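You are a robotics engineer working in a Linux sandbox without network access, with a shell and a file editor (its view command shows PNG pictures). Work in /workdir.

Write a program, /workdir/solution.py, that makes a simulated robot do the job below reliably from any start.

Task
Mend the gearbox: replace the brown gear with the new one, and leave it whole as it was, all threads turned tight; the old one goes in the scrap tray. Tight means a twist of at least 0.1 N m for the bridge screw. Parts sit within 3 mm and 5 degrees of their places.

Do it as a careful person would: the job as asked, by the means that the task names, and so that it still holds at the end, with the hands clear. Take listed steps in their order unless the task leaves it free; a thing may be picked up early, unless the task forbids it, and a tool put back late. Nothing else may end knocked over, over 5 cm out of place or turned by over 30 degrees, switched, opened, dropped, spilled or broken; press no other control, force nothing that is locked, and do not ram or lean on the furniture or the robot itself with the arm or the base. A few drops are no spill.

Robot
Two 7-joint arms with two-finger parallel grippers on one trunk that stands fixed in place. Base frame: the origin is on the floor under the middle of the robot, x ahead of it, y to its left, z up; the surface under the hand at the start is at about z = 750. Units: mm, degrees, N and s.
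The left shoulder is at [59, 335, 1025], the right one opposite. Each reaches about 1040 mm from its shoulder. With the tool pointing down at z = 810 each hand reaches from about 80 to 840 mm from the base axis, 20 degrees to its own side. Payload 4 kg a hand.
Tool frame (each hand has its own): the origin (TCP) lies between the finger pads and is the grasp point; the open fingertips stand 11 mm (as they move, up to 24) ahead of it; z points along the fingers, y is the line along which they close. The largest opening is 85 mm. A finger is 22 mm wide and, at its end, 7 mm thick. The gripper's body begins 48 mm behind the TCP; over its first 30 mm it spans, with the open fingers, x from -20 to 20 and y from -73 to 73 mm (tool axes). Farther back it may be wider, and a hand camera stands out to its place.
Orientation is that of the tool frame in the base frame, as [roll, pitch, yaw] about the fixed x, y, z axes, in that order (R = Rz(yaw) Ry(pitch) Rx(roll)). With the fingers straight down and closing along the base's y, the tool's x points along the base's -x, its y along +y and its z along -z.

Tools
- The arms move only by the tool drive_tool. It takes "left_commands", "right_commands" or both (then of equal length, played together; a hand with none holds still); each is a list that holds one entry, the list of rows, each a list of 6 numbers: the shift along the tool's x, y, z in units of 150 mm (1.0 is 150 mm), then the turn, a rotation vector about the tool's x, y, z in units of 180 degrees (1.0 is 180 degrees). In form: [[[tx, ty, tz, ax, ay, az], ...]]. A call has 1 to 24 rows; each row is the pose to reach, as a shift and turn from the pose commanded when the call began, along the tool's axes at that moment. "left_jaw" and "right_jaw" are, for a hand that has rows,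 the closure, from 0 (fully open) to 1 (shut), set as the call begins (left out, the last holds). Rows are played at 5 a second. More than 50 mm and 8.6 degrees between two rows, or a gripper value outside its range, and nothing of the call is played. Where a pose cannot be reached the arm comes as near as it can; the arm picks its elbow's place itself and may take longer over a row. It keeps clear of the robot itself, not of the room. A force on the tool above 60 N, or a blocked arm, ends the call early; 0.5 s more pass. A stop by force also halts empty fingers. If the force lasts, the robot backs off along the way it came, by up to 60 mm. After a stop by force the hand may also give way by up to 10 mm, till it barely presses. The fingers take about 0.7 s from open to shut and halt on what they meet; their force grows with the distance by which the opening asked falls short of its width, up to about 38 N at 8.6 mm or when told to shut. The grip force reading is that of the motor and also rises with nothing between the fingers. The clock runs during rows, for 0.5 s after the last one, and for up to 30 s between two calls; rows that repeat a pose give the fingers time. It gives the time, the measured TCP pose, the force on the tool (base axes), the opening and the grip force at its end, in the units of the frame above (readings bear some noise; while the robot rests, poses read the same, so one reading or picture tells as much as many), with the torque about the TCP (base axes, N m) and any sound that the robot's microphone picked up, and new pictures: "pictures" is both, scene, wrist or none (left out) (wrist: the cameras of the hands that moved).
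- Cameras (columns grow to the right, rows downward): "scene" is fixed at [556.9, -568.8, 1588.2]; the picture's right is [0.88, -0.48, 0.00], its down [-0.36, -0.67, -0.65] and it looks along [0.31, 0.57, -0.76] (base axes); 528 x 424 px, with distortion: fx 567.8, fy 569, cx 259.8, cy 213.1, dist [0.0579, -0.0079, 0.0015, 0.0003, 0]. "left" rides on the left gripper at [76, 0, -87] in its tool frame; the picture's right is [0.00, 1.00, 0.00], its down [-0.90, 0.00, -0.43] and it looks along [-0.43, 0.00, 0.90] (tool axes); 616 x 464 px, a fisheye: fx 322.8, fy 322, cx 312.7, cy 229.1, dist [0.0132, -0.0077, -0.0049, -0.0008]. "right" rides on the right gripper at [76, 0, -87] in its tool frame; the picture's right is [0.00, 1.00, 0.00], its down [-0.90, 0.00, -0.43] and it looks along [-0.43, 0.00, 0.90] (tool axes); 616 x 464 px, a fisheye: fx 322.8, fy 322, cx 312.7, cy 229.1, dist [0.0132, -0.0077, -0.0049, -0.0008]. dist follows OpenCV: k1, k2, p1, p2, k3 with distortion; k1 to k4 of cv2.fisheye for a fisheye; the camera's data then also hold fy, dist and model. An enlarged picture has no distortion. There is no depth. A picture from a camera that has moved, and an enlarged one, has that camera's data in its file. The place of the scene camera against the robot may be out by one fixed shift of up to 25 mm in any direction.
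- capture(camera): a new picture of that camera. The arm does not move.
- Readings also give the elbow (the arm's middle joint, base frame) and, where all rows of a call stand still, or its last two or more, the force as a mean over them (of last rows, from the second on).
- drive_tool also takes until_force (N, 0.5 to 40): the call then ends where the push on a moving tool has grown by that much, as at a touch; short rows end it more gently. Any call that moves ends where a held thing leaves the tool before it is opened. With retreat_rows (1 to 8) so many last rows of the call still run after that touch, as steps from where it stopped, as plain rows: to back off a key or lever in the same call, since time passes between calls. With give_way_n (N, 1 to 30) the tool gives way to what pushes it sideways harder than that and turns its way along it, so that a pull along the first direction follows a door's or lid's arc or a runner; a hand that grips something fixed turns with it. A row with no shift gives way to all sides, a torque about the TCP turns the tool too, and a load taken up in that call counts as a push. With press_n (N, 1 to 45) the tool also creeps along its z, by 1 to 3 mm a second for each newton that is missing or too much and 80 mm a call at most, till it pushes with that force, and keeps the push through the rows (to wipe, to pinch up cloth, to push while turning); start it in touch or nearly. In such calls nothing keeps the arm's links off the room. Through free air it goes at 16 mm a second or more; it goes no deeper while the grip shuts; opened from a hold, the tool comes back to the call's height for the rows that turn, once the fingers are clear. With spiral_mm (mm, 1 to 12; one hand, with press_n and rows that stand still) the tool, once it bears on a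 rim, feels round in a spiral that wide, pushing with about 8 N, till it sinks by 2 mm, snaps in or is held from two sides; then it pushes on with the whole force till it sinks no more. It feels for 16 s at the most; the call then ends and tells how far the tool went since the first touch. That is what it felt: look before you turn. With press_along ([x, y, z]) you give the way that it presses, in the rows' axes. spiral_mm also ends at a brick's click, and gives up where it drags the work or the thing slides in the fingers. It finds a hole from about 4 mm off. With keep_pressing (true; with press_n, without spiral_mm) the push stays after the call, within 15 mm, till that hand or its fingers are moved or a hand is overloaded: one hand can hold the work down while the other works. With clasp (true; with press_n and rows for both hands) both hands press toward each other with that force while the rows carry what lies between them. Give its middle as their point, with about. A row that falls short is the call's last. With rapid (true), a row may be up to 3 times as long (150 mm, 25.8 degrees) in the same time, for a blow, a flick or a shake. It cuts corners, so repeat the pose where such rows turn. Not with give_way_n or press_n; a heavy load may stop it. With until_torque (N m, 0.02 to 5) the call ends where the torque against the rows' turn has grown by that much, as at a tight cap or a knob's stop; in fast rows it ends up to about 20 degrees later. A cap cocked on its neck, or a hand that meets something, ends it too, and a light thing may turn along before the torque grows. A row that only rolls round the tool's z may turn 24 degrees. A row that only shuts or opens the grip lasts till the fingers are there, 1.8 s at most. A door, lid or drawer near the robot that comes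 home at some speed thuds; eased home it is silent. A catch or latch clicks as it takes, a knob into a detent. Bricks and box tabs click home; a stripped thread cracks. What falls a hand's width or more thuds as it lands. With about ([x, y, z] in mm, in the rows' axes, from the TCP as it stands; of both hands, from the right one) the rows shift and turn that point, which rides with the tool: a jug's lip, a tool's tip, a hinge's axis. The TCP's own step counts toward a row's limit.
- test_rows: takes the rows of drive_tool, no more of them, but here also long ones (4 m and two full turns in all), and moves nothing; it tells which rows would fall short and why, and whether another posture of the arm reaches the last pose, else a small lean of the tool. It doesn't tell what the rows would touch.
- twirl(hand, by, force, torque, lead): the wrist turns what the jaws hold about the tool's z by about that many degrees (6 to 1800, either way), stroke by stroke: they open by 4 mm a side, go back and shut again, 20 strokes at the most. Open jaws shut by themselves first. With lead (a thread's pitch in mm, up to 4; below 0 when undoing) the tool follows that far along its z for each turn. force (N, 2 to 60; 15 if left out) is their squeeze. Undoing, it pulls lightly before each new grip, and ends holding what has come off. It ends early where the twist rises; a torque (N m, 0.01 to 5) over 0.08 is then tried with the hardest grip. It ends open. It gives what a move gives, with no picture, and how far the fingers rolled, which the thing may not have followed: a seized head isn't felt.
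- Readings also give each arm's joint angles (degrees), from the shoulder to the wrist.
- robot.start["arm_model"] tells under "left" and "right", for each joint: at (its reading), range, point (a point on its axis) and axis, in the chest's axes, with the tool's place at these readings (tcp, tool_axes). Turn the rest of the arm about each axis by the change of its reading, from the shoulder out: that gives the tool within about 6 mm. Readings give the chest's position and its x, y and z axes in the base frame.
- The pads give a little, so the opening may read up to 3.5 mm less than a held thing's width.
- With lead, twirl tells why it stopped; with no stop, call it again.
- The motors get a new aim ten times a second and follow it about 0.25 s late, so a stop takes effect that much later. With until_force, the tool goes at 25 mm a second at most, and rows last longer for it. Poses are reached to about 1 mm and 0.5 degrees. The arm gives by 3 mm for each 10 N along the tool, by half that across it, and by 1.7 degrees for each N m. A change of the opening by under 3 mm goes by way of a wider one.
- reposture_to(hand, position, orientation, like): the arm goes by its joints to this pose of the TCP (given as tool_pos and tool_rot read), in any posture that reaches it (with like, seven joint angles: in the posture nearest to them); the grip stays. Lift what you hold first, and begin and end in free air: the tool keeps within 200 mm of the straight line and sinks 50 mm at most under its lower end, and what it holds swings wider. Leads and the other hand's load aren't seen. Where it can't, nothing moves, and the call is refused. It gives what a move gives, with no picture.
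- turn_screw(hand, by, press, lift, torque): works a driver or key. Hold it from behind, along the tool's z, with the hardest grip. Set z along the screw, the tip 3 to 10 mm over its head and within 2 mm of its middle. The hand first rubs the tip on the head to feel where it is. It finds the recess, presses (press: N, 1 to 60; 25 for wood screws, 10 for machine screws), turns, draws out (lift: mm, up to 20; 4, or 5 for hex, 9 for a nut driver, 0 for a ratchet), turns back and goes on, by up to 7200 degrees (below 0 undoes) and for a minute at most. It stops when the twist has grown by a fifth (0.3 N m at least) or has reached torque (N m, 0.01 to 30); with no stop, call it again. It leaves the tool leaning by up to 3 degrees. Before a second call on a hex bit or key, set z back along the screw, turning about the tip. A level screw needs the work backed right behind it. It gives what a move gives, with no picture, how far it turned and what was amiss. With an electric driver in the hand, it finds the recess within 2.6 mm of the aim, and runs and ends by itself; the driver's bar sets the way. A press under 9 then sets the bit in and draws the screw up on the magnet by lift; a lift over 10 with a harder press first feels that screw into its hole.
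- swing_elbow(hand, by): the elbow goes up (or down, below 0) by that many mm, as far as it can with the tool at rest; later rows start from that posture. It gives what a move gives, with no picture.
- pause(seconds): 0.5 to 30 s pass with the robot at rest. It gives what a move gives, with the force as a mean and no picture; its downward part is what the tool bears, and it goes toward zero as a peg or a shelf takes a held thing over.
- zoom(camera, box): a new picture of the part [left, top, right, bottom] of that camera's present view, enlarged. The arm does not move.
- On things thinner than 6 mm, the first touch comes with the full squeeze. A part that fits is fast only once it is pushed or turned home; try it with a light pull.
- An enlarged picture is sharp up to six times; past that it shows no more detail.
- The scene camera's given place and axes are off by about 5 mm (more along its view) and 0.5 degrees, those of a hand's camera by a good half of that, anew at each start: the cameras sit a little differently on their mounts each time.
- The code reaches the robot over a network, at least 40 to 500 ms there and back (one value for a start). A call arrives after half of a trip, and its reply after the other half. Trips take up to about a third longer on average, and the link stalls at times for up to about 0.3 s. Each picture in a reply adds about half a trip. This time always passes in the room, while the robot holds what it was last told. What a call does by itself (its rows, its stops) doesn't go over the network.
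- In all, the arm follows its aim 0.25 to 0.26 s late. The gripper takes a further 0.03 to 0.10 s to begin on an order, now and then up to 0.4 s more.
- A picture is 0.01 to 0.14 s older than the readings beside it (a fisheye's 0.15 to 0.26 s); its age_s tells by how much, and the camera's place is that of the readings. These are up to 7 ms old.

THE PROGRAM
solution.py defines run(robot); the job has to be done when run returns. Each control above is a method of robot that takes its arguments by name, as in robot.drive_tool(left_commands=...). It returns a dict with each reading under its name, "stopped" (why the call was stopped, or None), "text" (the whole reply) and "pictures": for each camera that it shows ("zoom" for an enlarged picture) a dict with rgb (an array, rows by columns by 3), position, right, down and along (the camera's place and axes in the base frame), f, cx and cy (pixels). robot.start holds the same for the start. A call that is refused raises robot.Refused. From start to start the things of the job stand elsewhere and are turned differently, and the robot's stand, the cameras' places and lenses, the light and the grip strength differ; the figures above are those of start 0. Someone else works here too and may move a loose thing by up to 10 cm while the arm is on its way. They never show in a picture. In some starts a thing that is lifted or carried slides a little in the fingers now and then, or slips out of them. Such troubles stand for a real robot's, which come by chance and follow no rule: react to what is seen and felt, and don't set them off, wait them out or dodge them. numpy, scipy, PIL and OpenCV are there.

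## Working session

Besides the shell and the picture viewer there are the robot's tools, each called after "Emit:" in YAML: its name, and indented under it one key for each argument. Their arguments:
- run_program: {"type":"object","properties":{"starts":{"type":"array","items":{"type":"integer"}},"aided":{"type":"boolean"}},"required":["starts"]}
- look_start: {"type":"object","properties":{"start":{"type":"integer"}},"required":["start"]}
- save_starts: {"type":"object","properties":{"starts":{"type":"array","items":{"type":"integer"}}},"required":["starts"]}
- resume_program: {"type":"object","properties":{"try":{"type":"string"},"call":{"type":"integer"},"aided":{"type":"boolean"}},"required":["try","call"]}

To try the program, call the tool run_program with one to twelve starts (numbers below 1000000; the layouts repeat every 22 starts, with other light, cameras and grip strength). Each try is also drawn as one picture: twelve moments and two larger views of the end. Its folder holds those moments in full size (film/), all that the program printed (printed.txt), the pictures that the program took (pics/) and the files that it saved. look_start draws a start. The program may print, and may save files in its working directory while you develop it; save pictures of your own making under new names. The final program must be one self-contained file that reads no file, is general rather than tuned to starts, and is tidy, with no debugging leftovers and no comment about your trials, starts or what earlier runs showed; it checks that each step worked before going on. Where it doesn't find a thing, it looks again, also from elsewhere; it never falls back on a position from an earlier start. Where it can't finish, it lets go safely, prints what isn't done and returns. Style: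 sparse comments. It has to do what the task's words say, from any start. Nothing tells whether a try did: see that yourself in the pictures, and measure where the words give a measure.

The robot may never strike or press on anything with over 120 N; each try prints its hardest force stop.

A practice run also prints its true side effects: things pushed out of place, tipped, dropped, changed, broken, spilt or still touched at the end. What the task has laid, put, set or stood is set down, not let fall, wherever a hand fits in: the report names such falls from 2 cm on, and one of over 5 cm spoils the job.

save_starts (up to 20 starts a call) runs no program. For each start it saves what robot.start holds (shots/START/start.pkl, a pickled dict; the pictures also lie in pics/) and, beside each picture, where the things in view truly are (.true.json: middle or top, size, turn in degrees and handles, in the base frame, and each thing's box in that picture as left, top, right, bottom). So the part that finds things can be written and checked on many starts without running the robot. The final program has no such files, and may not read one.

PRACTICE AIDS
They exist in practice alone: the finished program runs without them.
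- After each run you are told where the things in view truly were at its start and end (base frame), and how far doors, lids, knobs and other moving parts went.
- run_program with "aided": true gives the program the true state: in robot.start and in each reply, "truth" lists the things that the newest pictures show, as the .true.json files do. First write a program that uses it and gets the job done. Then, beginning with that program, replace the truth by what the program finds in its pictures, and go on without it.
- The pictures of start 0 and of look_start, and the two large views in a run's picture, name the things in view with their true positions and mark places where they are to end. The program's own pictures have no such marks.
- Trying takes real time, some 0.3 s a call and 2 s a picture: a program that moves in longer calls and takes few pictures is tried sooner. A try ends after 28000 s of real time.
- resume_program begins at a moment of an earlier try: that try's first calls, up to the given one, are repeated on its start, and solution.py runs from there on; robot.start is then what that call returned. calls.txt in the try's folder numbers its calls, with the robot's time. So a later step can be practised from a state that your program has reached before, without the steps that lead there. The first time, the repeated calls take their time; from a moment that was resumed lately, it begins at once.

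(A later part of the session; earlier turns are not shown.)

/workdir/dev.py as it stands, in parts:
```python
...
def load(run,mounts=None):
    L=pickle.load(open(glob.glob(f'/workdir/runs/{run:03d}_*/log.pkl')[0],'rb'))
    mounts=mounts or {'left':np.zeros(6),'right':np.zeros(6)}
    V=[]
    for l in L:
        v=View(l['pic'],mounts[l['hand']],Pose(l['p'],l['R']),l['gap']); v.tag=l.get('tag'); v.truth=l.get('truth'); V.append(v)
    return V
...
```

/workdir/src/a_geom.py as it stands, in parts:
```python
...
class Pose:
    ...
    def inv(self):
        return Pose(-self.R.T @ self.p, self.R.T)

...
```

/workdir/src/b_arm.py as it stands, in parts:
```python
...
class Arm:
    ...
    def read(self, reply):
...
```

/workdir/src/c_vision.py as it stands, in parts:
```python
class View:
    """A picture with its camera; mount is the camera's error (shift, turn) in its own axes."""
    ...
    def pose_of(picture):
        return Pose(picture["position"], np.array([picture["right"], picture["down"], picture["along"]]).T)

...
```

```bash
cd /workdir && sed -n '/STEP 9/,$p' runs/011_start17/log.txt | cut -c1-260
```

```text
STEP 9 tighten the first screw after call 202
 #203 456.9 l n12 [425.9 329.3 999.7] e [0. 0. 0.] [0. 0. 0.] F [-0.9  0.5  0.3] T [-0.01  0.01  0.02] gap 85.2 0.0 q [-6 55 32]  
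 #204 460.8 r n11 [695.6 -49.8 909.8] e [ 0.88 -0.42 -2.  ] [ 0.1  0.  -0.1] F [ 0.1  0.4 -0.9] T [-0.04  0.03  0.01] gap 85.2 0.0 q [-27  94   7]  
 #205 picture 31 right
    fit GEARBOX [ 694.98 -121.6   848.63] yaw -0.12 tilt [0. 0.] moved [-0.83  0.55  0.01] 0.68  in tool [-31.04  64.57  61.16]
 #206 462.3 r n1 [696.2 -49.8 885.2] e [ 0.88 -0.16 -1.29] [-0.  -0.  -0.1] F [-0.3  0.6 -0.3] T [-0.02  0.   -0.01] gap 16.4 0.1 q [-27  90   8]  
 #207 463.7 r n4 [694.5 -50.2 876.2] e [-0.52 -0.49 -0.47] [-0.  -0.  -0.1] F [-0.7  0.1  0.7] T [ 0.01  0.01 -0.02] gap 16.4 0.0 q [-27  88   9] {'until_force': 4} 
 #208 466.7 r n12 [694.6 -50.8 873. ] e [-0.46 -1.13 -0.02] [-0.  -0.  -0.1] F [1.4 0.1 1.9] T [-0.06 -0.18  0.04] gap 16.4 0.0 q [-27  88   9] {'until_force': 3} ["stopped in row 12 (right hand): the force on the tool changed by as much as was asked; the comm
 #209 467.5 r n1 [694.3 -50.7 873.9] e [-0.83 -1.1  -0.6 ] [-0.  -0.  -0.1] F [ 0.1  0.  -0.2] T [-0.01  0.01 -0.04] gap 16.4 0.1 q [-27  88   9]  
 #210 471.3 r n10 [694.5 -49.3 873.9] e [-0.63  0.3  -0.8 ] [ 0.1 -0.   0.1] F [ 0.1  0.2 -0.7] T [-0.01 -0.02  0.04] gap 16.4 0.0 q [ 39  90 138]  
 #211 472.2 r n1 [694.9 -49.5 874.6] e [-0.23  0.1  -0.1 ] [ 0.1 -0.1  0. ] F [-0.3  0.7  0.6] T [0.02 0.   0.  ] gap 10.6 39.1 q [ 39  89 138]  
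 #212 478.1 r n13 [695.2 -49.9 873.7] e [ 0.07 -0.3   0.2 ] [-0.1 -0.2 -0.2] F [ 1.8 -1.3  0.4] T [ 0.03 -0.02  0.01] gap 10.6 39.2 q [ -45   91 -151] {'until_torque': 0.12} 
 #213 484.6 r n16 [694.9 -50.1 874.6] e [-0.23 -0.5  -0.1 ] [0.1 0.1 0.2] F [-0.4  0.3  0.5] T [ 0.03  0.01 -0.03] gap 15.9 0.2 q [ 38  90 134]  
 #214 485.6 r n1 [695.1 -49.8 875.3] e [-0.03 -0.2   0.6 ] [0.1 0.1 0.1] F [0.4 0.7 0.5] T [ 0.04  0.   -0.02] gap 10.5 38.8 q [ 37  90 134]  
 #215 491.5 r n13 [695.  -50.2 874.3] e [-0.13 -0.6   0.8 ] [ 0.1 -0.   0. ] F [0.1 1.2 4.6] T [-0.02 -0.17 -0.02] gap 10.9 38.8 q [ -50   92 -155] {'until_torque': 0.12} 
 #216 498.2 r n16 [694.  -50.2 874.3] e [-1.13 -0.6  -0.4 ] [ 0.1 -0.  -0.1] F [ 0.4 -0.6 -0.2] T [0.   0.01 0.01] gap 16.3 0.0 q [ 34  88 133]  
 #217 499.2 r n1 [693.7 -49.6 874.6] e [-1.43  0.   -0.1 ] [ 0.3 -0.1  0.1] F [ 0.7  2.1 -0.3] T [0.05 0.01 0.  ] gap 10.9 38.8 q [ 34  88 133]  
 #218 504.9 r n13 [694.2 -50.9 873.5] e [-0.93 -1.3   0.  ] [ 0.2 -0.1 -0.2] F [-0.7 -1.1  2.9] T [-0.06 -0.17 -0.02] gap 10.9 38.8 q [ -50   92 -156] {'until_torque': 0.12} 
 #219 511.5 r n16 [694.  -50.4 874.3] e [-1.13 -0.8  -0.4 ] [-0.  -0.1  0.1] F [ 0.1 -0.4  0.4] T [ 0.02  0.05 -0.02] gap 16.2 0.0 q [ 34  88 132]  
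 #220 512.5 r n1 [694.  -49.5 874. ] e [-1.13  0.1  -0.7 ] [ 0.1 -0.1  0. ] F [ 0.5  2.  -0.3] T [ 0.   -0.02  0.01] gap 10.9 39.0 q [ 34  88 132]  
 #221 518.2 r n13 [694.2 -50.7 873.1] e [-0.93 -1.1  -0.4 ] [-0.1  0.   0.1] F [-0.6 -0.4  0.1] T [ 0.05 -0.02 -0.01] gap 10.9 39.0 q [ -51   93 -156] {'until_torque': 0.12} 
 #222 524.9 r n16 [694.4 -49.6 875.1] e [-0.73  0.    0.4 ] [0.1 0.1 0.1] F [-0.2  0.1  0.9] T [-0.02 -0.05  0.03] gap 16.7 0.0 q [ 43  91 131]  
 #223 525.9 r n1 [694.5 -49.7 875.1] e [-0.63 -0.1   0.4 ] [-0.   0.   0.1] F [-1.  -0.1  0. ] T [-0.05 -0.02 -0.01] gap 10.5 38.5 q [ 43  90 130]  
 #224 531.7 r n13 [694.3 -50.6 874.3] e [-0.83 -1.    0.8 ] [-0.1 -0.1 -0.1] F [-1.1 -2.8  1.9] T [0.06 0.01 0.  ] gap 10.5 38.8 q [ -58   95 -155] {'until_torque': 0.12} 
 #225 538.5 r n16 [694.4 -50.1 873.9] e [-0.73 -0.5  -0.8 ] [-0.1 -0.2  0.1] F [ 0.9  0.3 -0.4] T [0.01 0.04 0.  ] gap 15.9 0.0 q [ 44  90 129]  
 #226 539.5 r n1 [694.4 -49.5 873.7] e [-0.73  0.1  -1.  ] [ 0.  -0.2  0. ] F [-0.4  1.3 -0.3] T [ 0.01 -0.06  0.01] gap 10.3 38.9 q [ 44  90 129]  
 #227 545.2 r n13 [694.5 -50.4 873.2] e [-0.63 -0.8  -0.3 ] [ 0.  -0.2  0.1] F [ 0.2  0.3 -0.9] T [0.01 0.03 0.01] gap 10.3 38.9 q [ -59   94 -155] {'until_torque': 0.12} 
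 #228 551.8 r n16 [694.6 -49.5 874.1] e [-0.53  0.1  -0.6 ] [0.1 0.1 0.1] F [-0.4  0.4 -0.3] T [0.   0.   0.02] gap 16.2 0.0 q [ 43  90 129]  
 #229 552.8 r n1 [694.6 -49.6 874. ] e [-0.53  0.   -0.7 ] [ 0.1 -0.   0. ] F [ 0.5 -0.4  0.3] T [0.03 0.03 0.  ] gap 10.4 39.0 q [ 43  90 129]  
 #230 558.5 r n13 [694.9 -50.1 873.6] e [-0.23 -0.5   0.04] [ 0.  -0.1 -0.2] F [ 0.8 -1.   0.7] T [ 0.02 -0.06 -0.03] gap 10.4 38.7 q [ -52   93 -143] {'until_torque': 0.12} ['stopped in row 13 (right hand): the torque grew by the amount asked; the commanded p
 #231 560.8 r n5 [694.6 -49.7 873.8] e [-0.53 -0.1   0.1 ] [0.  0.1 0.2] F [ 0.1  0.8 -0.4] T [-0.04  0.01  0.01] gap 16.3 0.0 q [ -30   89 -108]  
 #232 562.2 r n4 [694.7 -50.3 873.3] e [-0.43 -0.7  -0.4 ] [ 0.   0.1 -0.1] F [0.  0.6 1.9] T [-0.18 -0.15 -0.04] gap 16.3 0.1 q [ -30   88 -108]  
 #233 563.3 r n1 [695.1 -50.4 873.4] e [-0.03 -0.8  -0.3 ] [ 0.  0. -0.] F [0.5 0.2 0. ] T [ 0.07 -0.04  0.04] gap 10.6 38.9 q [ -30   88 -108]  
 #234 564.9 r n5 [695.  -50.4 873.5] e [-0.13 -0.8  -0.2 ] [ 0.1 -0.1  0.4] F [1.9 0.8 0.5] T [-0.05  0.01  0.07] gap 10.6 38.9 q [ -31   88 -111]  
 #235 566.5 r n5 [694.9 -50.4 873.5] e [-0.23 -0.8  -0.2 ] [ 0.1 -0.3  0.4] F [3.3 0.1 0.6] T [-0.01 -0.03  0.07] gap 10.6 38.9 q [ -31   88 -113]  
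 #236 568.1 r n5 [694.7 -50.5 873.6] e [-0.43 -0.9  -0.1 ] [ 0.1 -0.4  0.5] F [3.7 1.4 1.5] T [-0.05 -0.07  0.07] gap 10.6 39.0 q [ -31   87 -116]  
 #237 569.7 r n5 [695.  -50.4 873.6] e [-0.13 -0.8  -0.1 ] [ 0.2 -0.1  0.1] F [-0.5 -0.1 -0.9] T [-0.03  0.    0.07] gap 10.6 38.3 q [ -32   88 -120]  
 #238 571.3 r n5 [694.9 -50.4 873.6] e [-0.23 -0.8  -0.1 ] [ 0.1 -0.3  0.3] F [2.7 0.  1. ] T [-0.08 -0.07  0.01] gap 10.6 39.2 q [ -32   88 -122]  
 #239 572.9 r n5 [694.9 -50.3 873.7] e [-0.23 -0.7   0.  ] [0.2 0.  0.3] F [3.5 0.8 0.2] T [-0.01 -0.08  0.02] gap 10.6 38.9 q [ -32   88 -125]  
 #240 574.5 r n5 [694.8 -50.5 873.7] e [-0.33 -0.9   0.  ] [ 0.3 -0.3  0.2] F [ 3.3 -0.2 -0.3] T [0.02 0.01 0.  ] gap 10.6 38.3 q [ -32   88 -128]  
 #241 576.1 r n5 [694.9 -50.3 873.7] e [-0.23 -0.7   0.  ] [-0.  -0.   0.3] F [ 0.6 -0.1  0.8] T [ 0.02  0.   -0.04] gap 10.5 38.5 q [ -33   89 -131]  
 #242 577.7 r n5 [694.8 -50.3 873.8] e [-0.33 -0.7   0.1 ] [-0.1 -0.1  0.3] F [-0.9 -0.3  0. ] T [ 0.03 -0.04 -0.01] gap 10.5 38.2 q [ -33   89 -134]  
 #243 579.3 r n5 [694.8 -50.3 873.8] e [-0.33 -0.7   0.1 ] [-0.1 -0.1  0.3] F [ 0.9  0.  -2.5] T [-0.02  0.03  0.  ] gap 10.5 39.0 q [ -33   89 -137]  
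 #244 580.9 r n5 [694.7 -50.2 873.9] e [-0.43 -0.6   0.2 ] [-0.  -0.2 -0. ] F [ 2.5 -0.1 -1.8] T [ 0.06 -0.09  0.  ] gap 10.5 39.1 q [ -33   88 -140]  
 #245 582.4 r n5 [694.7 -50.2 873.8] e [-0.43 -0.6   0.1 ] [ 0.  -0.3  0.4] F [ 1.2  3.3 -0.9] T [ 0.05 -0.02  0.03] gap 10.5 39.2 q [ -34   88 -143]  
 #246 589.1 r n16 [694.9 -51.8 874.9] e [-0.23 -2.2   0.2 ] [ 0.1 -0.2  0.3] F [-0.2  0.1 -0.5] T [-0.01 -0.02  0.01] gap 16.2 0.1 q [ 38  89 135]  
 #247 590.1 r n1 [694.9 -51.3 876.7] e [-0.23 -1.7   2.  ] [ 0.1 -0.3  0.3] F [-0.2  1.1  2.8] T [0.05 0.07 0.  ] gap 0.0 28.5 q [ 38  89 135]  
```

```bash
cd /workdir && python - <<'E'
import json,glob
f=sorted(glob.glob('shots/0/**/*scene*.true.json',recursive=True))[0]
d=json.load(open(f))
for t in (d if isinstance(d,list) else d.get('things',d)):
    if 'screw' in t['name']: print(t)
E
sed -n '/STEP 1 /,/STEP 2/p' runs/011_start17/log.txt | cut -c1-200; ls -la --time-style=full-iso runs/011_start17 | head -8;  ls -la --time-style=full-iso runs/011_start17/log.txt runs/011_start17/pic000.pkl solution.py
```

```text
{'name': 'bridge screw', 'centre': [646.0, 50.0, 844.0], 'size': [11.0, 11.0, 17.0], 'yaw': -90.0, 'tilt': 0, 'foot_top_z': [836.0, 853.0], 'box': [119, 234, 126, 239]}
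{'name': 'bridge screw', 'centre': [646.0, -94.0, 844.0], 'size': [11.0, 11.0, 17.0], 'yaw': -90.0, 'tilt': 0, 'foot_top_z': [836.0, 853.0], 'box': [152, 300, 159, 307]}
{'name': 'yellow cross screwdriver', 'centre': [572.0, -210.0, 773.0], 'size': [204.0, 34.0, 31.0], 'yaw': -90.0, 'tilt': 0, 'foot_top_z': [758.0, 789.0], 'handles': [[572.0, -154.0, 773.0]], 'box': [111, 354, 153, 431]}
STEP 1 undo the first screw after call 10
 #11 26.0 r n13 [ 696.7 -194.1  914.7] e [0.62 0.14 0.92] [-0.2 -0.2  0.1] F [ 0.7 -0.2  0.1] T [-0.01 -0.03  0.02] gap 85.1 0.0 q [23 83  3]  
 #12 picture 4 right
    fit GEARBOX [ 696.11 -121.9   848.63] yaw -0.05 tilt [0. 0.] moved [-0.01  0.37  0.05] 0.73  in tool [ 29.39 -66.3   66.04]
 #13 27.6 r n1 [ 695.2 -192.7  888.2] e [-0.7   0.98  1.17] [ 0.1 -0.   0.1] F [ 0.  -0.1  0.1] T [0.02 0.   0.01] gap 16.4 0.0 q [23 79  2]  
 #14 29.1 r n5 [ 696.6 -194.4  876.5] e [ 0.45 -0.41 -0.23] [ 0.1 -0.1  0.1] F [ 0.2  0.7 -0.1] T [ 0.01 -0.01 -0.02] gap 16.4 0.1 q [23 78  2] {'until_force': 4} 
 #15 31.5 r n12 [ 696.  -194.2  873.1] e [-0.11 -0.25  0.01] [0.2 0.  0.1] F [-1.6  0.6  0.7] T [-0.01  0.03  0.04] gap 16.4 0.2 q [23 77  2] {'until_force': 3} ["stopped in row 9 (right hand): the fo
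 #16 32.3 r n1 [ 696.1 -194.   874.2] e [ 0.05 -0.1  -0.4 ] [ 0.1 -0.   0.1] F [ 0.2 -0.2  0.2] T [ 0.    0.01 -0.02] gap 16.4 0.1 q [23 77  2]  
 #17 35.8 r n10 [ 695.  -194.8  873.7] e [-1.05 -0.9  -0.1 ] [-0.  -0.  -0.2] F [ 0.8  1.3 -0.4] T [0.   0.01 0.  ] gap 16.4 0.1 q [ -46   84 -124]  
 #18 42.0 r n16 [ 694.7 -194.5  874. ] e [-1.35 -0.6  -0.8 ] [0.  0.1 0.6] F [-1.6  2.8 -1.8] T [-0.03  0.01 -0.02] gap 10.6 38.8 q [ 60  89 143]  
 #19 48.1 r n16 [ 694.  -193.3  873.9] e [-2.05  0.6   0.1 ] [-0.  -0.1 -0. ] F [ 0.  -0.6 -0.1] T [-0.01  0.    0.  ] gap 16.0 0.1 q [ -52   87 -108]  
 #20 54.5 r n16 [ 696.4 -194.4  875. ] e [ 0.35 -0.5   0.2 ] [-0.2 -0.2  0.3] F [0.  1.6 1.9] T [-0.02 -0.05  0.06] gap 10.2 38.7 q [ 69  93 154]  
 #21 60.7 r n16 [ 695.8 -194.6  874. ] e [-0.25 -0.7   0.2 ] [-0.1 -0.2 -0. ] F [-0.3 -0.2 -0.2] T [0.03 0.04 0.04] gap 16.0 0.1 q [ -46   84 -108]  
 #22 66.9 r n16 [ 695.7 -194.8  874.8] e [-0.35 -0.9  -0.  ] [-0.1  0.1  0.4] F [-3.9 -0.8  0.5] T [-0.01  0.01 -0.02] gap 10.2 38.3 q [ 70  94 156]  
 #23 73.1 r n16 [ 695.8 -194.1  874.2] e [-0.25 -0.2   0.4 ] [-0.  -0.2 -0.2] F [-0.5 -0.2 -0.4] T [0.   0.03 0.  ] gap 15.8 0.1 q [ -51   86 -106]  
 #24 79.5 r n16 [ 696.3 -194.2  874.7] e [ 0.25 -0.3  -0.1 ] [-0.1 -0.1 -0. ] F [-0.9 -0.3 -1.2] T [-0.03 -0.02 -0.02] gap 10.8 38.3 q [ 64  91 157]  
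 #25 85.7 r n17 [ 694.5 -194.2  874.8] e [-1.55 -0.3   1.  ] [ 0.1 -0.2 -0.3] F [ 0.7 -0.1  0. ] T [0.01 0.02 0.  ] gap 16.4 0.1 q [ -47   84 -109]  
 #26 92.2 r n16 [ 696.2 -194.3  875.2] e [ 0.15 -0.4   0.4 ] [-0.1  0.2  0.2] F [-4.   1.5  0.5] T [-0.01  0.11  0.02] gap 10.4 38.6 q [ 68  93 156]  
 #27 98.5 r n16 [ 695.7 -194.7  873.6] e [-0.35 -0.8  -0.2 ] [ 0.  -0.1 -0.1] F [ 0.4 -0.6  0. ] T [-0.01  0.02 -0.02] gap 16.2 0.1 q [ -49   85 -108]  
 #28 104.9 r n16 [ 695.2 -194.4  874.7] e [-0.85 -0.5  -0.1 ] [-0.1 -0.2 -0. ] F [-1.   0.1  3. ] T [ 0.01  0.04 -0.02] gap 10.9 38.5 q [ 62  90 157]  
 #29 111.3 r n17 [ 695.9 -194.2  874.1] e [-0.15 -0.3   0.3 ] [-0.3 -0.2  0.1] F [0.  0.2 0.9] T [-0.01 -0.03  0.01] gap 16.3 0.0 q [ -42   83 -111]  
 #30 117.7 r n16 [ 695.4 -194.3  874.8] e [-0.65 -0.4  -0.  ] [ 0.  -0.1 -0.1] F [-0.3 -0.3  0.4] T [ 0.02 -0.01  0.03] gap 10.1 38.9 q [ 61  90 156]  
 #31 119.2 r n5 [ 695.2 -194.6  876.6] e [-0.85 -0.7  -0.2 ] [ 0.1 -0.2 -0. ] F [-0.7 -0.4  0.4] T [ 0.01 -0.01 -0.01] gap 10.1 38.8 q [ 61  90 156]  
 #32 120.8 r n5 [ 696.3 -195.1  878.5] e [ 0.25 -1.2   0.2 ] [ 0.1 -0.2 -0. ] F [-0.3 -0.4 -0.6] T [-0.02  0.    0.  ] gap 10.1 39.0 q [ 61  90 157]  
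 #33 121.6 r n1 [ 695.5 -194.9  874.8] e [-0.55 -1.    0.5 ] [ 0.1 -0.2 -0. ] F [0.5 1.7 0.1] T [0.04 0.   0.05] gap 10.1 38.7 q [ 61  89 156]  
 #34 122.6 r n1 [ 695.5 -195.8  874.9] e [-0.55 -1.9   0.6 ] [-0.1 -0.1 -0. ] F [-0.2  0.1  0.1] T [ 0.01 -0.02  0.02] gap 16.5 0.1 q [ 61  90 156]  
 #35 123.4 r n1 [ 696.1 -194.9  893.7] e [ 0.02 -0.45  0.42] [-0.  -0.1 -0. ] F [-0.3  0.1  0.4] T [ 0.01 -0.04  0.01] gap 16.5 0.1 q [ 60  92 158]  
 #36 126.1 r n7 [ 695.8 -194.7  893.1] e [-0.28 -0.25 -0.18] [ 0.1  0.1 -0.4] F [-0.8  0.7 -0.1] T [ 0.01 -0.01  0.01] gap 16.5 0.0 q [-35  83  40]  
STEP 2 undo the second screw after call 36
total 36916
drwxr-xr-x  4 agent agent    4096 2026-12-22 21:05:47.277033159 +0000 .
drwxr-xr-x 19 agent agent    4096 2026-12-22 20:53:34.781066055 +0000 ..
-rw-r--r--  1 agent agent    5355 1970-01-01 00:00:00.000000000 +0000 calls.txt
drwxr-xr-x  2 agent agent    4096 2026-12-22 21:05:47.245033161 +0000 film
-rw-r--r--  1 agent agent 1349984 1970-01-01 00:00:00.000000000 +0000 film.png
-rw-r--r--  1 agent agent   38782 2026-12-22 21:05:05.253035046 +0000 log.txt
-rw-r--r--  1 agent agent  858403 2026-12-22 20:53:12.477865229 +0000 pic000.pkl
-rw-r--r-- 1 agent agent  38782 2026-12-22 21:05:05.253035046 +0000 runs/011_start17/log.txt
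-rw-r--r-- 1 agent agent 858403 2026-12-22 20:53:12.477865229 +0000 runs/011_start17/pic000.pkl
-rw-r--r-- 1 agent agent  53029 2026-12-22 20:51:35.440325735 +0000 solution.py
```

```bash
cd /workdir && for s in 2 8; do echo == $s; sed -n '/STEP 7/,$p' runs/011_start$s/log.txt | cut -c1-215 | head -48; done
```

```text
== 2
STEP 7 fit the blue gear after call 151
 #152 383.3 r n11 [ 432.3 -330.2 1000.7] e [ 1.88 -0.16  0.57] [-0.1 -0.  -0.2] F [-0.2  0.1 -0.3] T [ 0.03  0.01 -0.01] gap 85.1 0.1 q [-5 55 31]  
 #153 386.0 l n10 [653.1  77.  919.5] e [ 0.58  2.06 -1.28] [0.  0.1 0.1] F [ 0.5  0.1 -0.7] T [-0.02  0.02  0.  ] gap 85.1 0.0 q [ 45  55 -55]  
 #154 picture 22 left
    fit FRAME [697.8   75.81 847.11] yaw -0.38 tilt [0. 0.] moved [-0.24  0.21  0.03] 0.91  in tool [15.36 -1.71 83.11]
    locate_gear new gear [697.66  80.29 810.02] yaw -45.29 tilt [-0.1   0.05] 0.86 in tool [  2.55  -6.28 117.91]
 #155 388.3 l n7 [675.3 254.8 926.1] e [ 0.26 -0.16  0.82] [0.1 0.1 0.1] F [0.4 0.  0.2] T [-0.02 -0.01 -0.01] gap 85.1 0.0 q [ 47  42 -43]  
 #156 picture 23 left
    gear_candidates [array([737.71, 255.05, 764.  ]), array([691.71, 339.05, 764.  ]), array([603.71, 331.05, 764.  ])]
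 #157 picture 24 left
    locate_gear blue gear [738.19 255.16 755.7 ] yaw -6.73 tilt [0.06 0.  ] 0.88 in tool [-16.64  -3.22 180.64]
 #158 391.0 l n3 [733.8 255.3 909.7] e [-0.73  0.54 -0.24] [-0.1  0.1  0.2] F [-0.1  0.6 -0.3] T [-0.04 -0.01 -0.01] gap 85.1 0.1 q [ 38  68 -35]  
 #159 392.4 l n4 [734.5 254.9 849. ] e [-0.18  0.22 -1.51] [-0.1  0.1  0.2] F [0.  0.2 0.8] T [0.02 0.   0.01] gap 85.1 0.0 q [ 40  60 -38]  
 #160 picture 25 left
    locate_gear blue gear [737.79 255.5  755.45] yaw -6.78 tilt [-0.04  0.53] 0.88 in tool [-18.03  -3.43  91.86]
 #161 394.1 l n1 [733.7 255.3 819.9] e [-0.99  0.21 -0.62] [ 0.1  0.2 -0.1] F [ 0.1 -0.7 -1.1] T [ 0.    0.02 -0.02] gap 29.4 0.1 q [ 42  59 -39]  
 #162 397.1 l n12 [735.3 254.2 791.1] e [ 0.53 -0.67  0.35] [ 0.1  0.2 -0.1] F [0.6 0.6 0.7] T [-0.01  0.    0.01] gap 29.4 0.1 q [ 42  56 -40] {'until_force': 5} 
 #163 398.5 l n3 [735.6 254.2 792.3] e [ 0.83 -0.67  1.55] [ 0.1  0.1 -0.2] F [-0.2  0.   2.1] T [ 0.05 -0.01  0.01] gap 20.1 38.4 q [ 42  56 -40]  
 #164 399.3 l n1 [735.6 254.2 792.3] e [ 0.83 -0.67  0.05] [ 0.1  0.1 -0.2] F [ 0.  -0.6  1.1] T [ 0.04 -0.03  0.03] gap 20.1 38.9 q [ 42  56 -40]  
 #165 400.7 l n4 [735.6 254.5 817.3] e [ 0.68 -0.3   0.04] [ 0.1  0.1 -0.1] F [ 0.  -0.1 -1.2] T [-0.01 -0.02  0.01] gap 20.1 38.5 q [ 41  58 -39]  
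 #166 401.9 l n3 [734.7 253.3 911. ] e [-0.18 -1.22  0.82] [ 0.  -0.1 -0.1] F [ 0.1  1.1 -0.8] T [-0.02  0.02  0.02] gap 20.1 38.8 q [ 39  69 -35]  
 #167 404.5 l n10 [695.7  43.9 911.4] e [0.2  0.15 1.14] [-0.1 -0.2  0.1] F [-0.5  0.1 -0.7] T [-0.03  0.01 -0.05] gap 20.1 38.8 q [42 76 22]  
 #168 405.7 l n3 [695.8  43.1 893.1] e [ 0.28 -0.51  0.13] [-0.1 -0.1  0.2] F [-0.1  0.   0.2] T [-0.02 -0.02  0.01] gap 20.1 39.1 q [42 73 21]  
 #169 picture 26 left
    locate_gear blue gear [698.31  39.93 856.96] yaw -77.35 tilt [-0.56 -0.25] 0.66 in tool [-6.5  -1.9  35.73]
    fit FRAME [698.22  75.9  847.11] yaw -0.35 tilt [0. 0.] moved [ 0.42  0.09 -0.01] 0.94  in tool [-39.53 -18.95  38.72]
 #170 407.4 l n3 [696.7  41.9 886.3] e [0.85 0.29 0.89] [-0.   0.  -0.4] F [-0.3 -0.1  0.6] T [ 0.01 -0.03  0.02] gap 20.1 39.0 q [44 74 20]  
 #171 408.4 l n2 [696.7  41.9 886.3] e [0.85 0.29 0.89] [-0.   0.  -0.4] F [-0.3  0.4 -0.6] T [ 0.01 -0.02  0.02] gap 20.1 38.5 q [44 74 20]  
 #172 409.4 l n2 [696.7  41.9 886.3] e [0.85 0.29 0.89] [-0.   0.  -0.4] F [ 0.   0.2 -0.6] T [0.01 0.03 0.02] gap 20.1 38.9 q [44 74 20]  
 #173 410.4 l n2 [696.7  41.9 886.3] e [0.85 0.29 0.89] [-0.   0.  -0.4] F [ 0.  -1.   0.2] T [ 0.   -0.01  0.04] gap 20.1 39.1 q [44 74 20]  
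 #174 413.1 l n10 [697.2  41.5 882. ] e [ 1.35 -0.11  0.  ] [-0.   0.  -0.4] F [-0.3  0.6  0.3] T [-0.01  0.    0.02] gap 20.1 38.9 q [44 73 20] {'until_force': 7} ["stopped in row 10 (left hand): the force on the t
 #175 414.1 l n2 [696.6  42.  892.1] e [ 0.34  0.17 -0.14] [-0.   0.  -0.2] F [ 0.3 -0.1 -0.1] T [ 0.   -0.02  0.02] gap 20.1 38.7 q [43 74 20]  
 #176 415.3 l n3 [696.4  41.7 892.3] e [ 0.55  0.09 -0.11] [-0.   0.   0.1] F [ 0.5 -0.8 -0.4] T [ 0.   -0.02  0.01] gap 20.1 38.3 q [43 74 20]  
 #177 picture 27 left
    locate_gear blue gear [699.04  38.61 856.31] yaw -76.38 tilt [-0.32  0.1 ] 0.68 in tool [-6.32 -1.87 35.56]
    fit FRAME [698.32  75.73 847.11] yaw -0.36 tilt [0. 0.] moved [ 0.1  -0.16  0.  ] 0.95  in tool [-40.19 -19.5   37.97]
 #178 417.1 l n3 [695.8  41.5 885. ] e [-0.02  0.03 -0.21] [ 0.1 -0.2  0.1] F [-0.4  0.  -0.9] T [0.04 0.01 0.01] gap 20.1 39.4 q [44 73 19]  
 #179 420.0 l n10 [696.2  41.2 882.2] e [ 0.38 -0.27 -0.01] [ 0.1 -0.2  0.1] F [-0.3 -0.2  0.8] T [ 0.01 -0.02  0.  ] gap 20.1 38.6 q [44 73 19] {'until_force': 7} ["stopped in row 10 (left hand): the force on the t
 #180 421.0 l n2 [697.   40.2 892.8] e [ 0.46 -0.49  0.23] [ 0.  -0.1  0. ] F [ 0.  -1.  -0.4] T [ 0.   -0.01 -0.01] gap 20.1 38.5 q [43 74 20]  
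 #181 422.2 l n3 [695.4  42.2 891.9] e [-0.42  0.73 -0.31] [ 0.1 -0.2  0.1] F [-0.1  0.5  0.4] T [ 0.01 -0.01 -0.01] gap 20.1 38.2 q [43 74 19]  
 #182 picture 28 left
    locate_gear blue gear [698.09  39.41 856.05] yaw -76.44 tilt [ 0.   -0.43] 0.67 in tool [-6.25 -1.88 35.37]
    fit FRAME [698.43  75.96 847.09] yaw -0.33 tilt [0. 0.] moved [ 0.11  0.22 -0.02] 0.94  in tool [-39.1  -20.05  37.97]
 #183 424.0 l n3 [695.3  42.2 884.4] e [-0.73  0.5  -0.6 ] [-0.2  0.1  0.1] F [-1.  -0.3 -0.7] T [-0.01 -0.01  0.  ] gap 20.1 38.7 q [43 73 19]  
 #184 425.0 l n2 [695.3  42.1 884.3] e [-0.73  0.4  -0.7 ] [-0.2  0.1  0.1] F [1.  1.2 0.1] T [-0.05 -0.01  0.04] gap 20.1 38.9 q [43 73 19]  
 #185 426.0 l n2 [695.3  42.1 884.3] e [-0.73  0.4  -0.7 ] [-0.2  0.1  0.1] F [ 0.5 -0.8 -0.4] T [-0.01  0.01  0.02] gap 20.1 38.7 q [43 73 19]  
 #186 427.0 l n2 [695.3  42.1 884.3] e [-0.73  0.4  -0.7 ] [-0.2  0.1  0.1] F [-0.1  0.4  0. ] T [0.03 0.01 0.02] gap 20.1 38.9 q [43 73 19]  
 #187 429.4 l n10 [695.6  42.1 882.4] e [-0.43  0.4   0.01] [-0.2  0.1  0.1] F [-0.8  0.4  1.5] T [ 0.03  0.   -0.01] gap 20.1 38.9 q [43 73 20] {'until_force': 7} ["stopped in row 9 (left hand): the force on the to
== 8
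STEP 7 fit the blue gear after call 149
 #150 363.8 r n9 [ 429.9 -328.7 1000.1] e [-0.08  1.06  0.08] [0.1 0.  0.1] F [-0.2  0.1 -0.2] T [-0.02  0.01 -0.02] gap 85.0 0.0 q [-12  56  39]  
 #151 366.5 l n10 [598.   32.4 921.2] e [-0.35  0.26  0.05] [-0.1  0.2  0. ] F [-0.5 -0.3 -0.8] T [ 0.04 -0.04 -0.01] gap 85.2 0.1 q [ 42  53 -62]  
 #152 picture 22 left
    fit FRAME [645.55  30.65 847.36] yaw -0.15 tilt [0. 0.] moved [-0.08  0.48 -0.07] 0.91  in tool [20.34  5.29 85.82]
    locate_gear new gear [645.28  34.58 810.18] yaw 44.79 tilt [0.19 0.05] 0.84 in tool [  7.5    1.27 120.7 ]
 #153 368.7 l n7 [620.3 212.4 925.1] e [-0.82  0.46  0.07] [-0.  -0.1 -0.1] F [-0.5  0.   0.9] T [0.03 0.03 0.  ] gap 85.2 0.0 q [ 44  36 -50]  
 #154 picture 23 left
    gear_candidates [array([686.57, 209.7 , 764.  ]), array([639.57, 294.7 , 764.  ]), array([550.57, 288.7 , 764.  ])]
 #155 picture 24 left
    locate_gear blue gear [687.82 210.58 755.81] yaw -6.54 tilt [0.32 0.22] 0.85 in tool [-10.     4.85 182.04]
 #156 371.6 l n4 [684.4 210.9 909.1] e [-0.24 -0.61 -0.71] [-0.2  0.2 -0.2] F [ 0.1 -0.7  0.7] T [ 0.04 -0.01  0.01] gap 85.2 0.0 q [ 37  63 -11]  
 #157 372.9 l n4 [684.5 211.4 851.9] e [-0.16 -0.21  0.71] [-0.1  0.1 -0.1] F [-0.6  0.5 -0.3] T [-0.04  0.02  0.  ] gap 85.2 0.0 q [ 39  55 -14]  
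 #158 picture 25 left
    locate_gear blue gear [687.36 210.47 755.24] yaw -6.53 tilt [0.12 0.6 ] 0.86 in tool [-15.51   3.06  95.23]
 #159 374.1 l n1 [684.6 210.8 820.5] e [-0.14 -0.66  0.03] [ 0.1 -0.  -0.1] F [ 0.5 -0.8  0. ] T [-0.03  0.01  0.01] gap 28.8 0.1 q [ 42  52 -16]  
 #160 377.3 l n13 [684.3 211.5 791.3] e [-0.13 -0.14  0.68] [ 0.1 -0.  -0.1] F [-0.1 -0.3  1.1] T [ 0.01 -0.01  0.01] gap 28.8 0.0 q [ 43  49 -17] {'until_force': 5} 
 #161 378.7 l n3 [684.5 211.1 791.6] e [ 0.07 -0.54  0.98] [-0.1 -0.1 -0.2] F [ 0.1 -0.8  3.3] T [-0.08  0.05  0.02] gap 20.1 22.7 q [ 43  49 -17]  
 #162 379.5 l n1 [683.8 211.9 791.8] e [-0.63  0.26 -0.32] [-0.   0.  -0.2] F [-1.   0.1  4.1] T [-0.14 -0.05 -0.03] gap 20.1 23.3 q [ 43  49 -17]  
 #163 380.9 l n4 [684.4 212.2 817.1] e [-0.02  0.45 -0.02] [ 0.1 -0.  -0. ] F [-1.2  0.2 -0.6] T [-0.05  0.01 -0.02] gap 20.1 22.8 q [ 42  52 -15]  
 #164 382.1 l n3 [683.7 212.7 910.4] e [-0.59  0.78  0.33] [ 0.1 -0.  -0. ] F [ 0.3  0.5 -0.1] T [ 0.01  0.02 -0.01] gap 20.1 22.6 q [ 37  63 -12]  
 #165 384.0 l n6 [643.2  -0.9 911.3] e [-0.28 -0.2   1.06] [-0.2 -0.1  0.1] F [-0.3 -0.8 -0.4] T [ 0.    0.01 -0.03] gap 20.1 22.2 q [40 70 15]  
 #166 385.2 l n3 [643.3  -0.4 892.9] e [-0.19  0.21  0.17] [-0.1 -0.   0.1] F [ 0.  -0.1  0. ] T [ 0.01 -0.04  0.  ] gap 20.1 22.6 q [41 68 15]  
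 #167 picture 26 left
    locate_gear blue gear [645.44  -2.56 857.95] yaw -48.18 tilt [-0.19 -0.83] 0.71 in tool [-2.77  1.79 35.34]
    fit FRAME [645.84  30.46 847.36] yaw -0.12 tilt [0. 0.] moved [ 0.29 -0.2  -0.01] 0.95  in tool [-33.74 -13.25  39.51]
 #168 386.8 l n3 [645.4   1.4 884.7] e [-0.34  0.03  0.15] [-0.  -0.2 -0.1] F [ 0.1 -0.4  0.7] T [0.02 0.02 0.02] gap 20.1 22.8 q [41 69 16]  
 #169 389.4 l n11 [646.7   1.2 881.9] e [ 0.94 -0.17 -0.  ] [-0.  -0.1 -0.1] F [0.3 0.  0.8] T [ 0.03 -0.01 -0.01] gap 20.1 22.9 q [42 69 16] {'until_force': 7} ["stopped in row 10 (left hand): the force on the tool
 #170 390.4 l n2 [645.6   0.7 891.4] e [-0.07 -0.3  -0.05] [-0.  -0.  -0.1] F [ 0.1  0.2 -0.1] T [-0.01  0.02  0.01] gap 20.1 22.6 q [42 70 16]  
 #171 391.5 l n3 [646.6   0.9 891. ] e [ 0.79 -0.47 -0.51] [-0.1 -0.1 -0.1] F [-1.  -0.3  0.2] T [0.03 0.02 0.02] gap 20.1 23.3 q [42 70 16]  
 #172 picture 27 left
    locate_gear blue gear [648.14  -1.13 855.82] yaw -48.62 tilt [-0.18  0.02] 0.70 in tool [-2.67  1.85 35.26]
    fit FRAME [645.95  30.47 847.36] yaw -0.12 tilt [0. 0.] moved [ 0.11  0.02 -0.  ] 0.94  in tool [-33.14 -10.06  37.5 ]
 #173 393.2 l n3 [646.3   0.9 884.3] e [ 0.45 -0.46 -0.12] [-0.2 -0.  -0.1] F [-0.6 -0.1  0.4] T [0.02 0.01 0.  ] gap 20.1 22.5 q [42 69 16]  
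 #174 395.7 l n10 [646.7   1.6 881.6] e [ 0.85  0.24 -0.  ] [ 0.  -0.   0.1] F [ 0.  -0.2  0.1] T [-0.01  0.03 -0.01] gap 20.1 22.7 q [42 69 16] {'until_force': 7} ["stopped in row 9 (left hand): the force on the to
 #175 396.7 l n2 [646.2   1.5 891.8] e [0.13 0.05 0.15] [ 0. -0.  0.] F [0.2 0.1 1. ] T [0.   0.05 0.02] gap 20.1 22.8 q [41 70 16]  
 #176 397.9 l n3 [645.9   1.4 891.2] e [ 0.05  0.04 -0.22] [ 0.  -0.   0.1] F [-0.4 -0.7 -1.3] T [ 0.02 -0.01 -0.01] gap 20.1 22.3 q [41 70 16]  
 #177 picture 28 left
    locate_gear blue gear [647.61  -0.65 856.38] yaw -48.49 tilt [0.04 0.08] 0.71 in tool [-2.68  1.84 35.27]
    fit FRAME [645.81  30.26 847.37] yaw -0.12 tilt [0. 0.] moved [-0.14 -0.21  0.01] 0.93  in tool [-32.46 -10.16  38.35]
 #178 399.6 l n3 [645.3   0.9 883.3] e [-0.36 -0.25 -1.15] [0.  0.  0.1] F [ 0.2  0.1 -0.4] T [-0.01  0.    0.  ] gap 20.1 22.5 q [42 69 15]  
 #179 402.0 l n10 [645.8   1.  881.5] e [ 0.14 -0.15 -0.  ] [0.  0.  0.1] F [ 0.4 -0.2  1.5] T [0.02 0.   0.03] gap 20.1 23.0 q [41 69 16] {'until_force': 7} ["stopped in row 9 (left hand): the force on the tool cha
 #180 403.0 l n2 [645.8   0.8 891.7] e [ 0.05 -0.13  0.09] [0. 0. 0.] F [-0.6  0.7 -0.5] T [0.01 0.   0.01] gap 20.1 22.4 q [41 70 16]  
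 #181 404.2 l n3 [645.6   1.  891.3] e [-0.06 -0.15 -0.15] [0.  0.  0.1] F [0.6 0.4 0.1] T [-0.01  0.04  0.  ] gap 20.1 22.9 q [41 70 16]  
 #182 picture 29 left
    locate_gear blue gear [647.28  -1.12 856.36] yaw -48.49 tilt [0.05 0.03] 0.68 in tool [-2.72  1.85 35.28]
    fit FRAME [645.8   30.21 847.38] yaw -0.12 tilt [0. 0.] moved [-0.01 -0.05  0.02] 0.94  in tool [-32.72 -10.63  38.27]
 #183 406.0 l n3 [645.5   1.  884.1] e [-0.21 -0.07 -0.39] [ 0.  -0.   0.1] F [-0.2  0.4  0.2] T [-0.01 -0.02  0.01] gap 20.1 22.3 q [41 69 16]  
```

```bash
cd /workdir && python - <<'E'
exec(open('dev.py').read())
for i in (22,26,27):
    l=pickle.load(open(f'runs/011_start2/pic{i:03d}.pkl','rb'))
    T=Pose(l['p'],l['R']); c=T.inv()@View.pose_of(l['pic'])
    print(i,c.p,c.R.T.round(3).tolist(),{k:v for k,v in l['pic'].items() if k not in('rgb','position','right','down','along')},l['pic']['rgb'].shape,l['mount'])
E
sed -n '/STEP 8/,$p' runs/011_start0/log.txt | cut -c1-215 | head -32
```

```text
22 [ 76.9    1.02 -85.21] [[0.0, 1.0, -0.001], [-0.903, -0.0, -0.43], [-0.43, 0.001, 0.903]] {'f': 494.9, 'cx': 292.8, 'cy': 403.7, 'age_s': 0.22} (616, 616, 3) [-0.57  2.67 -4.13 -0.16 -0.19 -0.01]
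26 [ 77.71  -0.22 -85.  ] [[0.0, 1.0, 0.0], [-0.903, 0.0, -0.43], [-0.43, 0.0, 0.903]] {'f': 428.7, 'cx': 300.4, 'cy': 245.6, 'age_s': 0.199} (616, 616, 3) [-0.57  2.67 -4.13 -0.16 -0.19 -0.01]
27 [ 77.83  -0.37 -84.98] [[0.0, 1.0, -0.0], [-0.903, 0.0, -0.429], [-0.429, 0.0, 0.903]] {'f': 424.7, 'cx': 303.7, 'cy': 240.8, 'age_s': 0.218} (616, 616, 3) [-0.57  2.67 -4.13 -0.16 -0.19 -0.01]
STEP 8 put the bridge back after call 181
 #182 444.6 l n13 [571.4  93.2 910.9] e [ 0.21 -0.28  0.65] [-0.1 -0.1 -0.1] F [ 0.4  0.4 -0.4] T [-0.01  0.01  0.01] gap 59.6 0.1 q [41 64 40]  
 #183 446.1 l n4 [568.4  94.6 829.7] e [-2.05  0.76 -0.64] [ 0.  -0.1 -0.1] F [0.  0.4 0.4] T [ 0.02  0.01 -0.01] gap 59.6 0.1 q [47 55 38]  
 #184 picture 28 left
    fit BRIDGE [571.16 100.7  770.86] yaw 0.07 tilt [0. 0.] moved [ 0.07 -0.53  0.07] 0.95  in tool [-23.22  -0.58  54.15]
 #185 448.1 l n1 [571.1  94.1 807.9] e [-0.05  0.81  0.22] [ 0.  -0.1 -0. ] F [-1.4  0.   0.3] T [0.   0.01 0.01] gap 32.0 0.1 q [48 53 38]  
 #186 451.3 l n12 [571.8  92.6 785.8] e [ 0.5  -0.37  0.15] [-0.1 -0.1 -0. ] F [ 0.3  0.  -0.9] T [0.01 0.02 0.  ] gap 32.0 0.0 q [49 50 37] {'until_force': 4} 
 #187 452.9 l n3 [571.8  92.6 786.1] e [ 0.5  -0.37  0.45] [-0.1 -0.1 -0. ] F [-0.1 -0.5  0.6] T [-0.01 -0.02 -0.06] gap 22.1 37.5 q [49 50 37]  
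 #188 456.5 l n14 [571.   92.4 806.2] e [-0.24 -0.45  0.44] [-0.1 -0.1  0. ] F [-0.8  0.8  0. ] T [0.02 0.02 0.01] gap 22.1 38.1 q [48 52 38] {'until_force': 10} 
 #189 457.8 l n3 [571.1  91.  911.5] e [-0.11 -1.5   1.21] [0.2 0.1 0.1] F [ 0.  -0.1 -1.2] T [-0.03  0.01  0.01] gap 22.1 38.0 q [41 65 40]  
 #190 459.4 l n4 [644.9 -29.5 909.9] e [-1.44 -0.75 -0.08] [0.1 0.2 0.1] F [ 0.8  0.2 -0.6] T [0.02 0.03 0.03] gap 22.1 37.5 q [42 75 43]  
 #191 460.8 l n3 [645.3 -29.8 880.7] e [-1.12 -0.99 -0.61] [-0.   0.1  0.1] F [-0.1  0.6  0.1] T [-0.01  0.    0.  ] gap 22.1 37.4 q [43 72 43]  
 #192 picture 29 left
    fit BRIDGE [645.5  -21.98 865.55] yaw 0.52 tilt [0.44 0.06] moved [-0.94 -1.03  0.1 ] 0.82  in tool [-11.43   1.61  12.2 ]
    fit FRAME [646.02 -20.39 847.2 ] yaw 0.15 tilt [0. 0.] moved [-0.01  0.09 -0.  ] 0.94  in tool [-18.65   1.09  29.14]
 #193 462.8 l n3 [646.6 -27.9 871.7] e [-0.8  -0.45  0.24] [-0.2 -0.1 -0.1] F [ 0.   0.3 -0.3] T [ 0.03 -0.02 -0.01] gap 22.1 38.0 q [43 70 44]  
 #194 463.9 l n2 [647.6 -28.  871.2] e [ 0.02 -0.65 -0.2 ] [-0.2 -0.   0.1] F [-2.2  0.  -0.6] T [-0.02  0.02  0.24] gap 22.1 37.9 q [43 70 44]  
 #195 467.0 l n10 [647.1 -28.4 866.3] e [-0.48 -1.05 -0.  ] [0.3 0.2 0.2] F [-2.5  1.1  0.9] T [0.02 0.09 0.1 ] gap 22.1 38.4 q [43 70 44] {'until_force': 7} ["stopped in row 10 (left hand): the force on the tool ch
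 #196 469.3 l n4 [648.3 -28.  878.7] e [ 0.32 -0.29 -0.72] [0.1 0.  0. ] F [0.4 0.1 0.2] T [-0.02 -0.01 -0.04] gap 22.1 38.3 q [42 72 44]  
 #197 471.5 l n3 [649.1 -27.4 880.6] e [ 1.52 -0.05 -0.8 ] [0.2 0.1 0.2] F [-1.2  0.1 -0.5] T [ 0.02  0.01 -0.03] gap 22.1 38.0 q [42 72 44]  
 #198 picture 30 left
    fit BRIDGE [649.15 -19.44 865.39] yaw 0.14 tilt [0.09 0.06] moved [ 0.03 -0.04 -0.14] 0.79  in tool [-11.43   1.58  12.35]
    fit FRAME [647.35 -22.02 847.2 ] yaw 1.43 tilt [0. 0.] moved [ 1.33 -1.63  0.  ] 0.56  in tool [-14.71   3.39  30.42]
 #199 473.4 l n3 [649.  -28.1 870.3] e [-0.03  0.51 -0.77] [ 0.  -0.1  0.1] F [-1.3  1.9 -0.8] T [-0.04  0.05 -0.05] gap 22.1 37.5 q [42 69 42]  
 #200 474.6 l n2 [649.  -28.1 870.3] e [-0.05  0.82 -1.23] [-0.1 -0.1  0.1] F [-2.1  2.3 -1.6] T [-0.04 -0.01 -0.02] gap 22.1 37.7 q [42 69 42]  
 #201 475.8 l n2 [649.1 -28.1 870.4] e [ 0.05  0.82 -1.13] [-0.1 -0.1  0.1] F [-2.6  2.1 -1.4] T [-0.05  0.07  0.  ] gap 22.1 37.9 q [42 69 42]  
 #202 476.9 l n2 [649.1 -28.1 870.4] e [ 0.05  0.82 -1.13] [-0.1 -0.1  0.1] F [-1.8  2.8 -1.4] T [-0.09  0.03  0.  ] gap 22.1 37.4 q [42 69 42]  
 #203 479.6 l n10 [649.4 -28.  869.8] e [ 0.35  0.92 -0.01] [-0.1  0.1  0.2] F [-3.6  2.   1.3] T [0.   0.06 0.06] gap 22.1 37.8 q [42 70 42] {'until_force': 7} ["stopped in row 9 (left hand): the force on the tool 
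 #204 481.3 l n4 [650.9 -28.8 884.3] e [0.77 0.05 0.2 ] [-0.1 -0.   0. ] F [-0.2 -0.2 -0.1] T [ 0.02  0.01 -0.01] gap 22.1 37.5 q [42 71 43]  
 #205 482.7 l n3 [649.4 -29.1 880.5] e [ 0.35 -0.18 -1.03] [-0.2 -0.1  0.1] F [-0.6 -0.1 -0.6] T [ 0.01  0.02 -0.01] gap 22.1 38.2 q [42 70 43]  
 #206 picture 31 left
    fit BRIDGE [649.26 -21.04 864.98] yaw 1.68 tilt [-0.29 -0.11] moved [-0.01  0.05  0.22] 0.79  in tool [-11.41   1.59  12.12]
```

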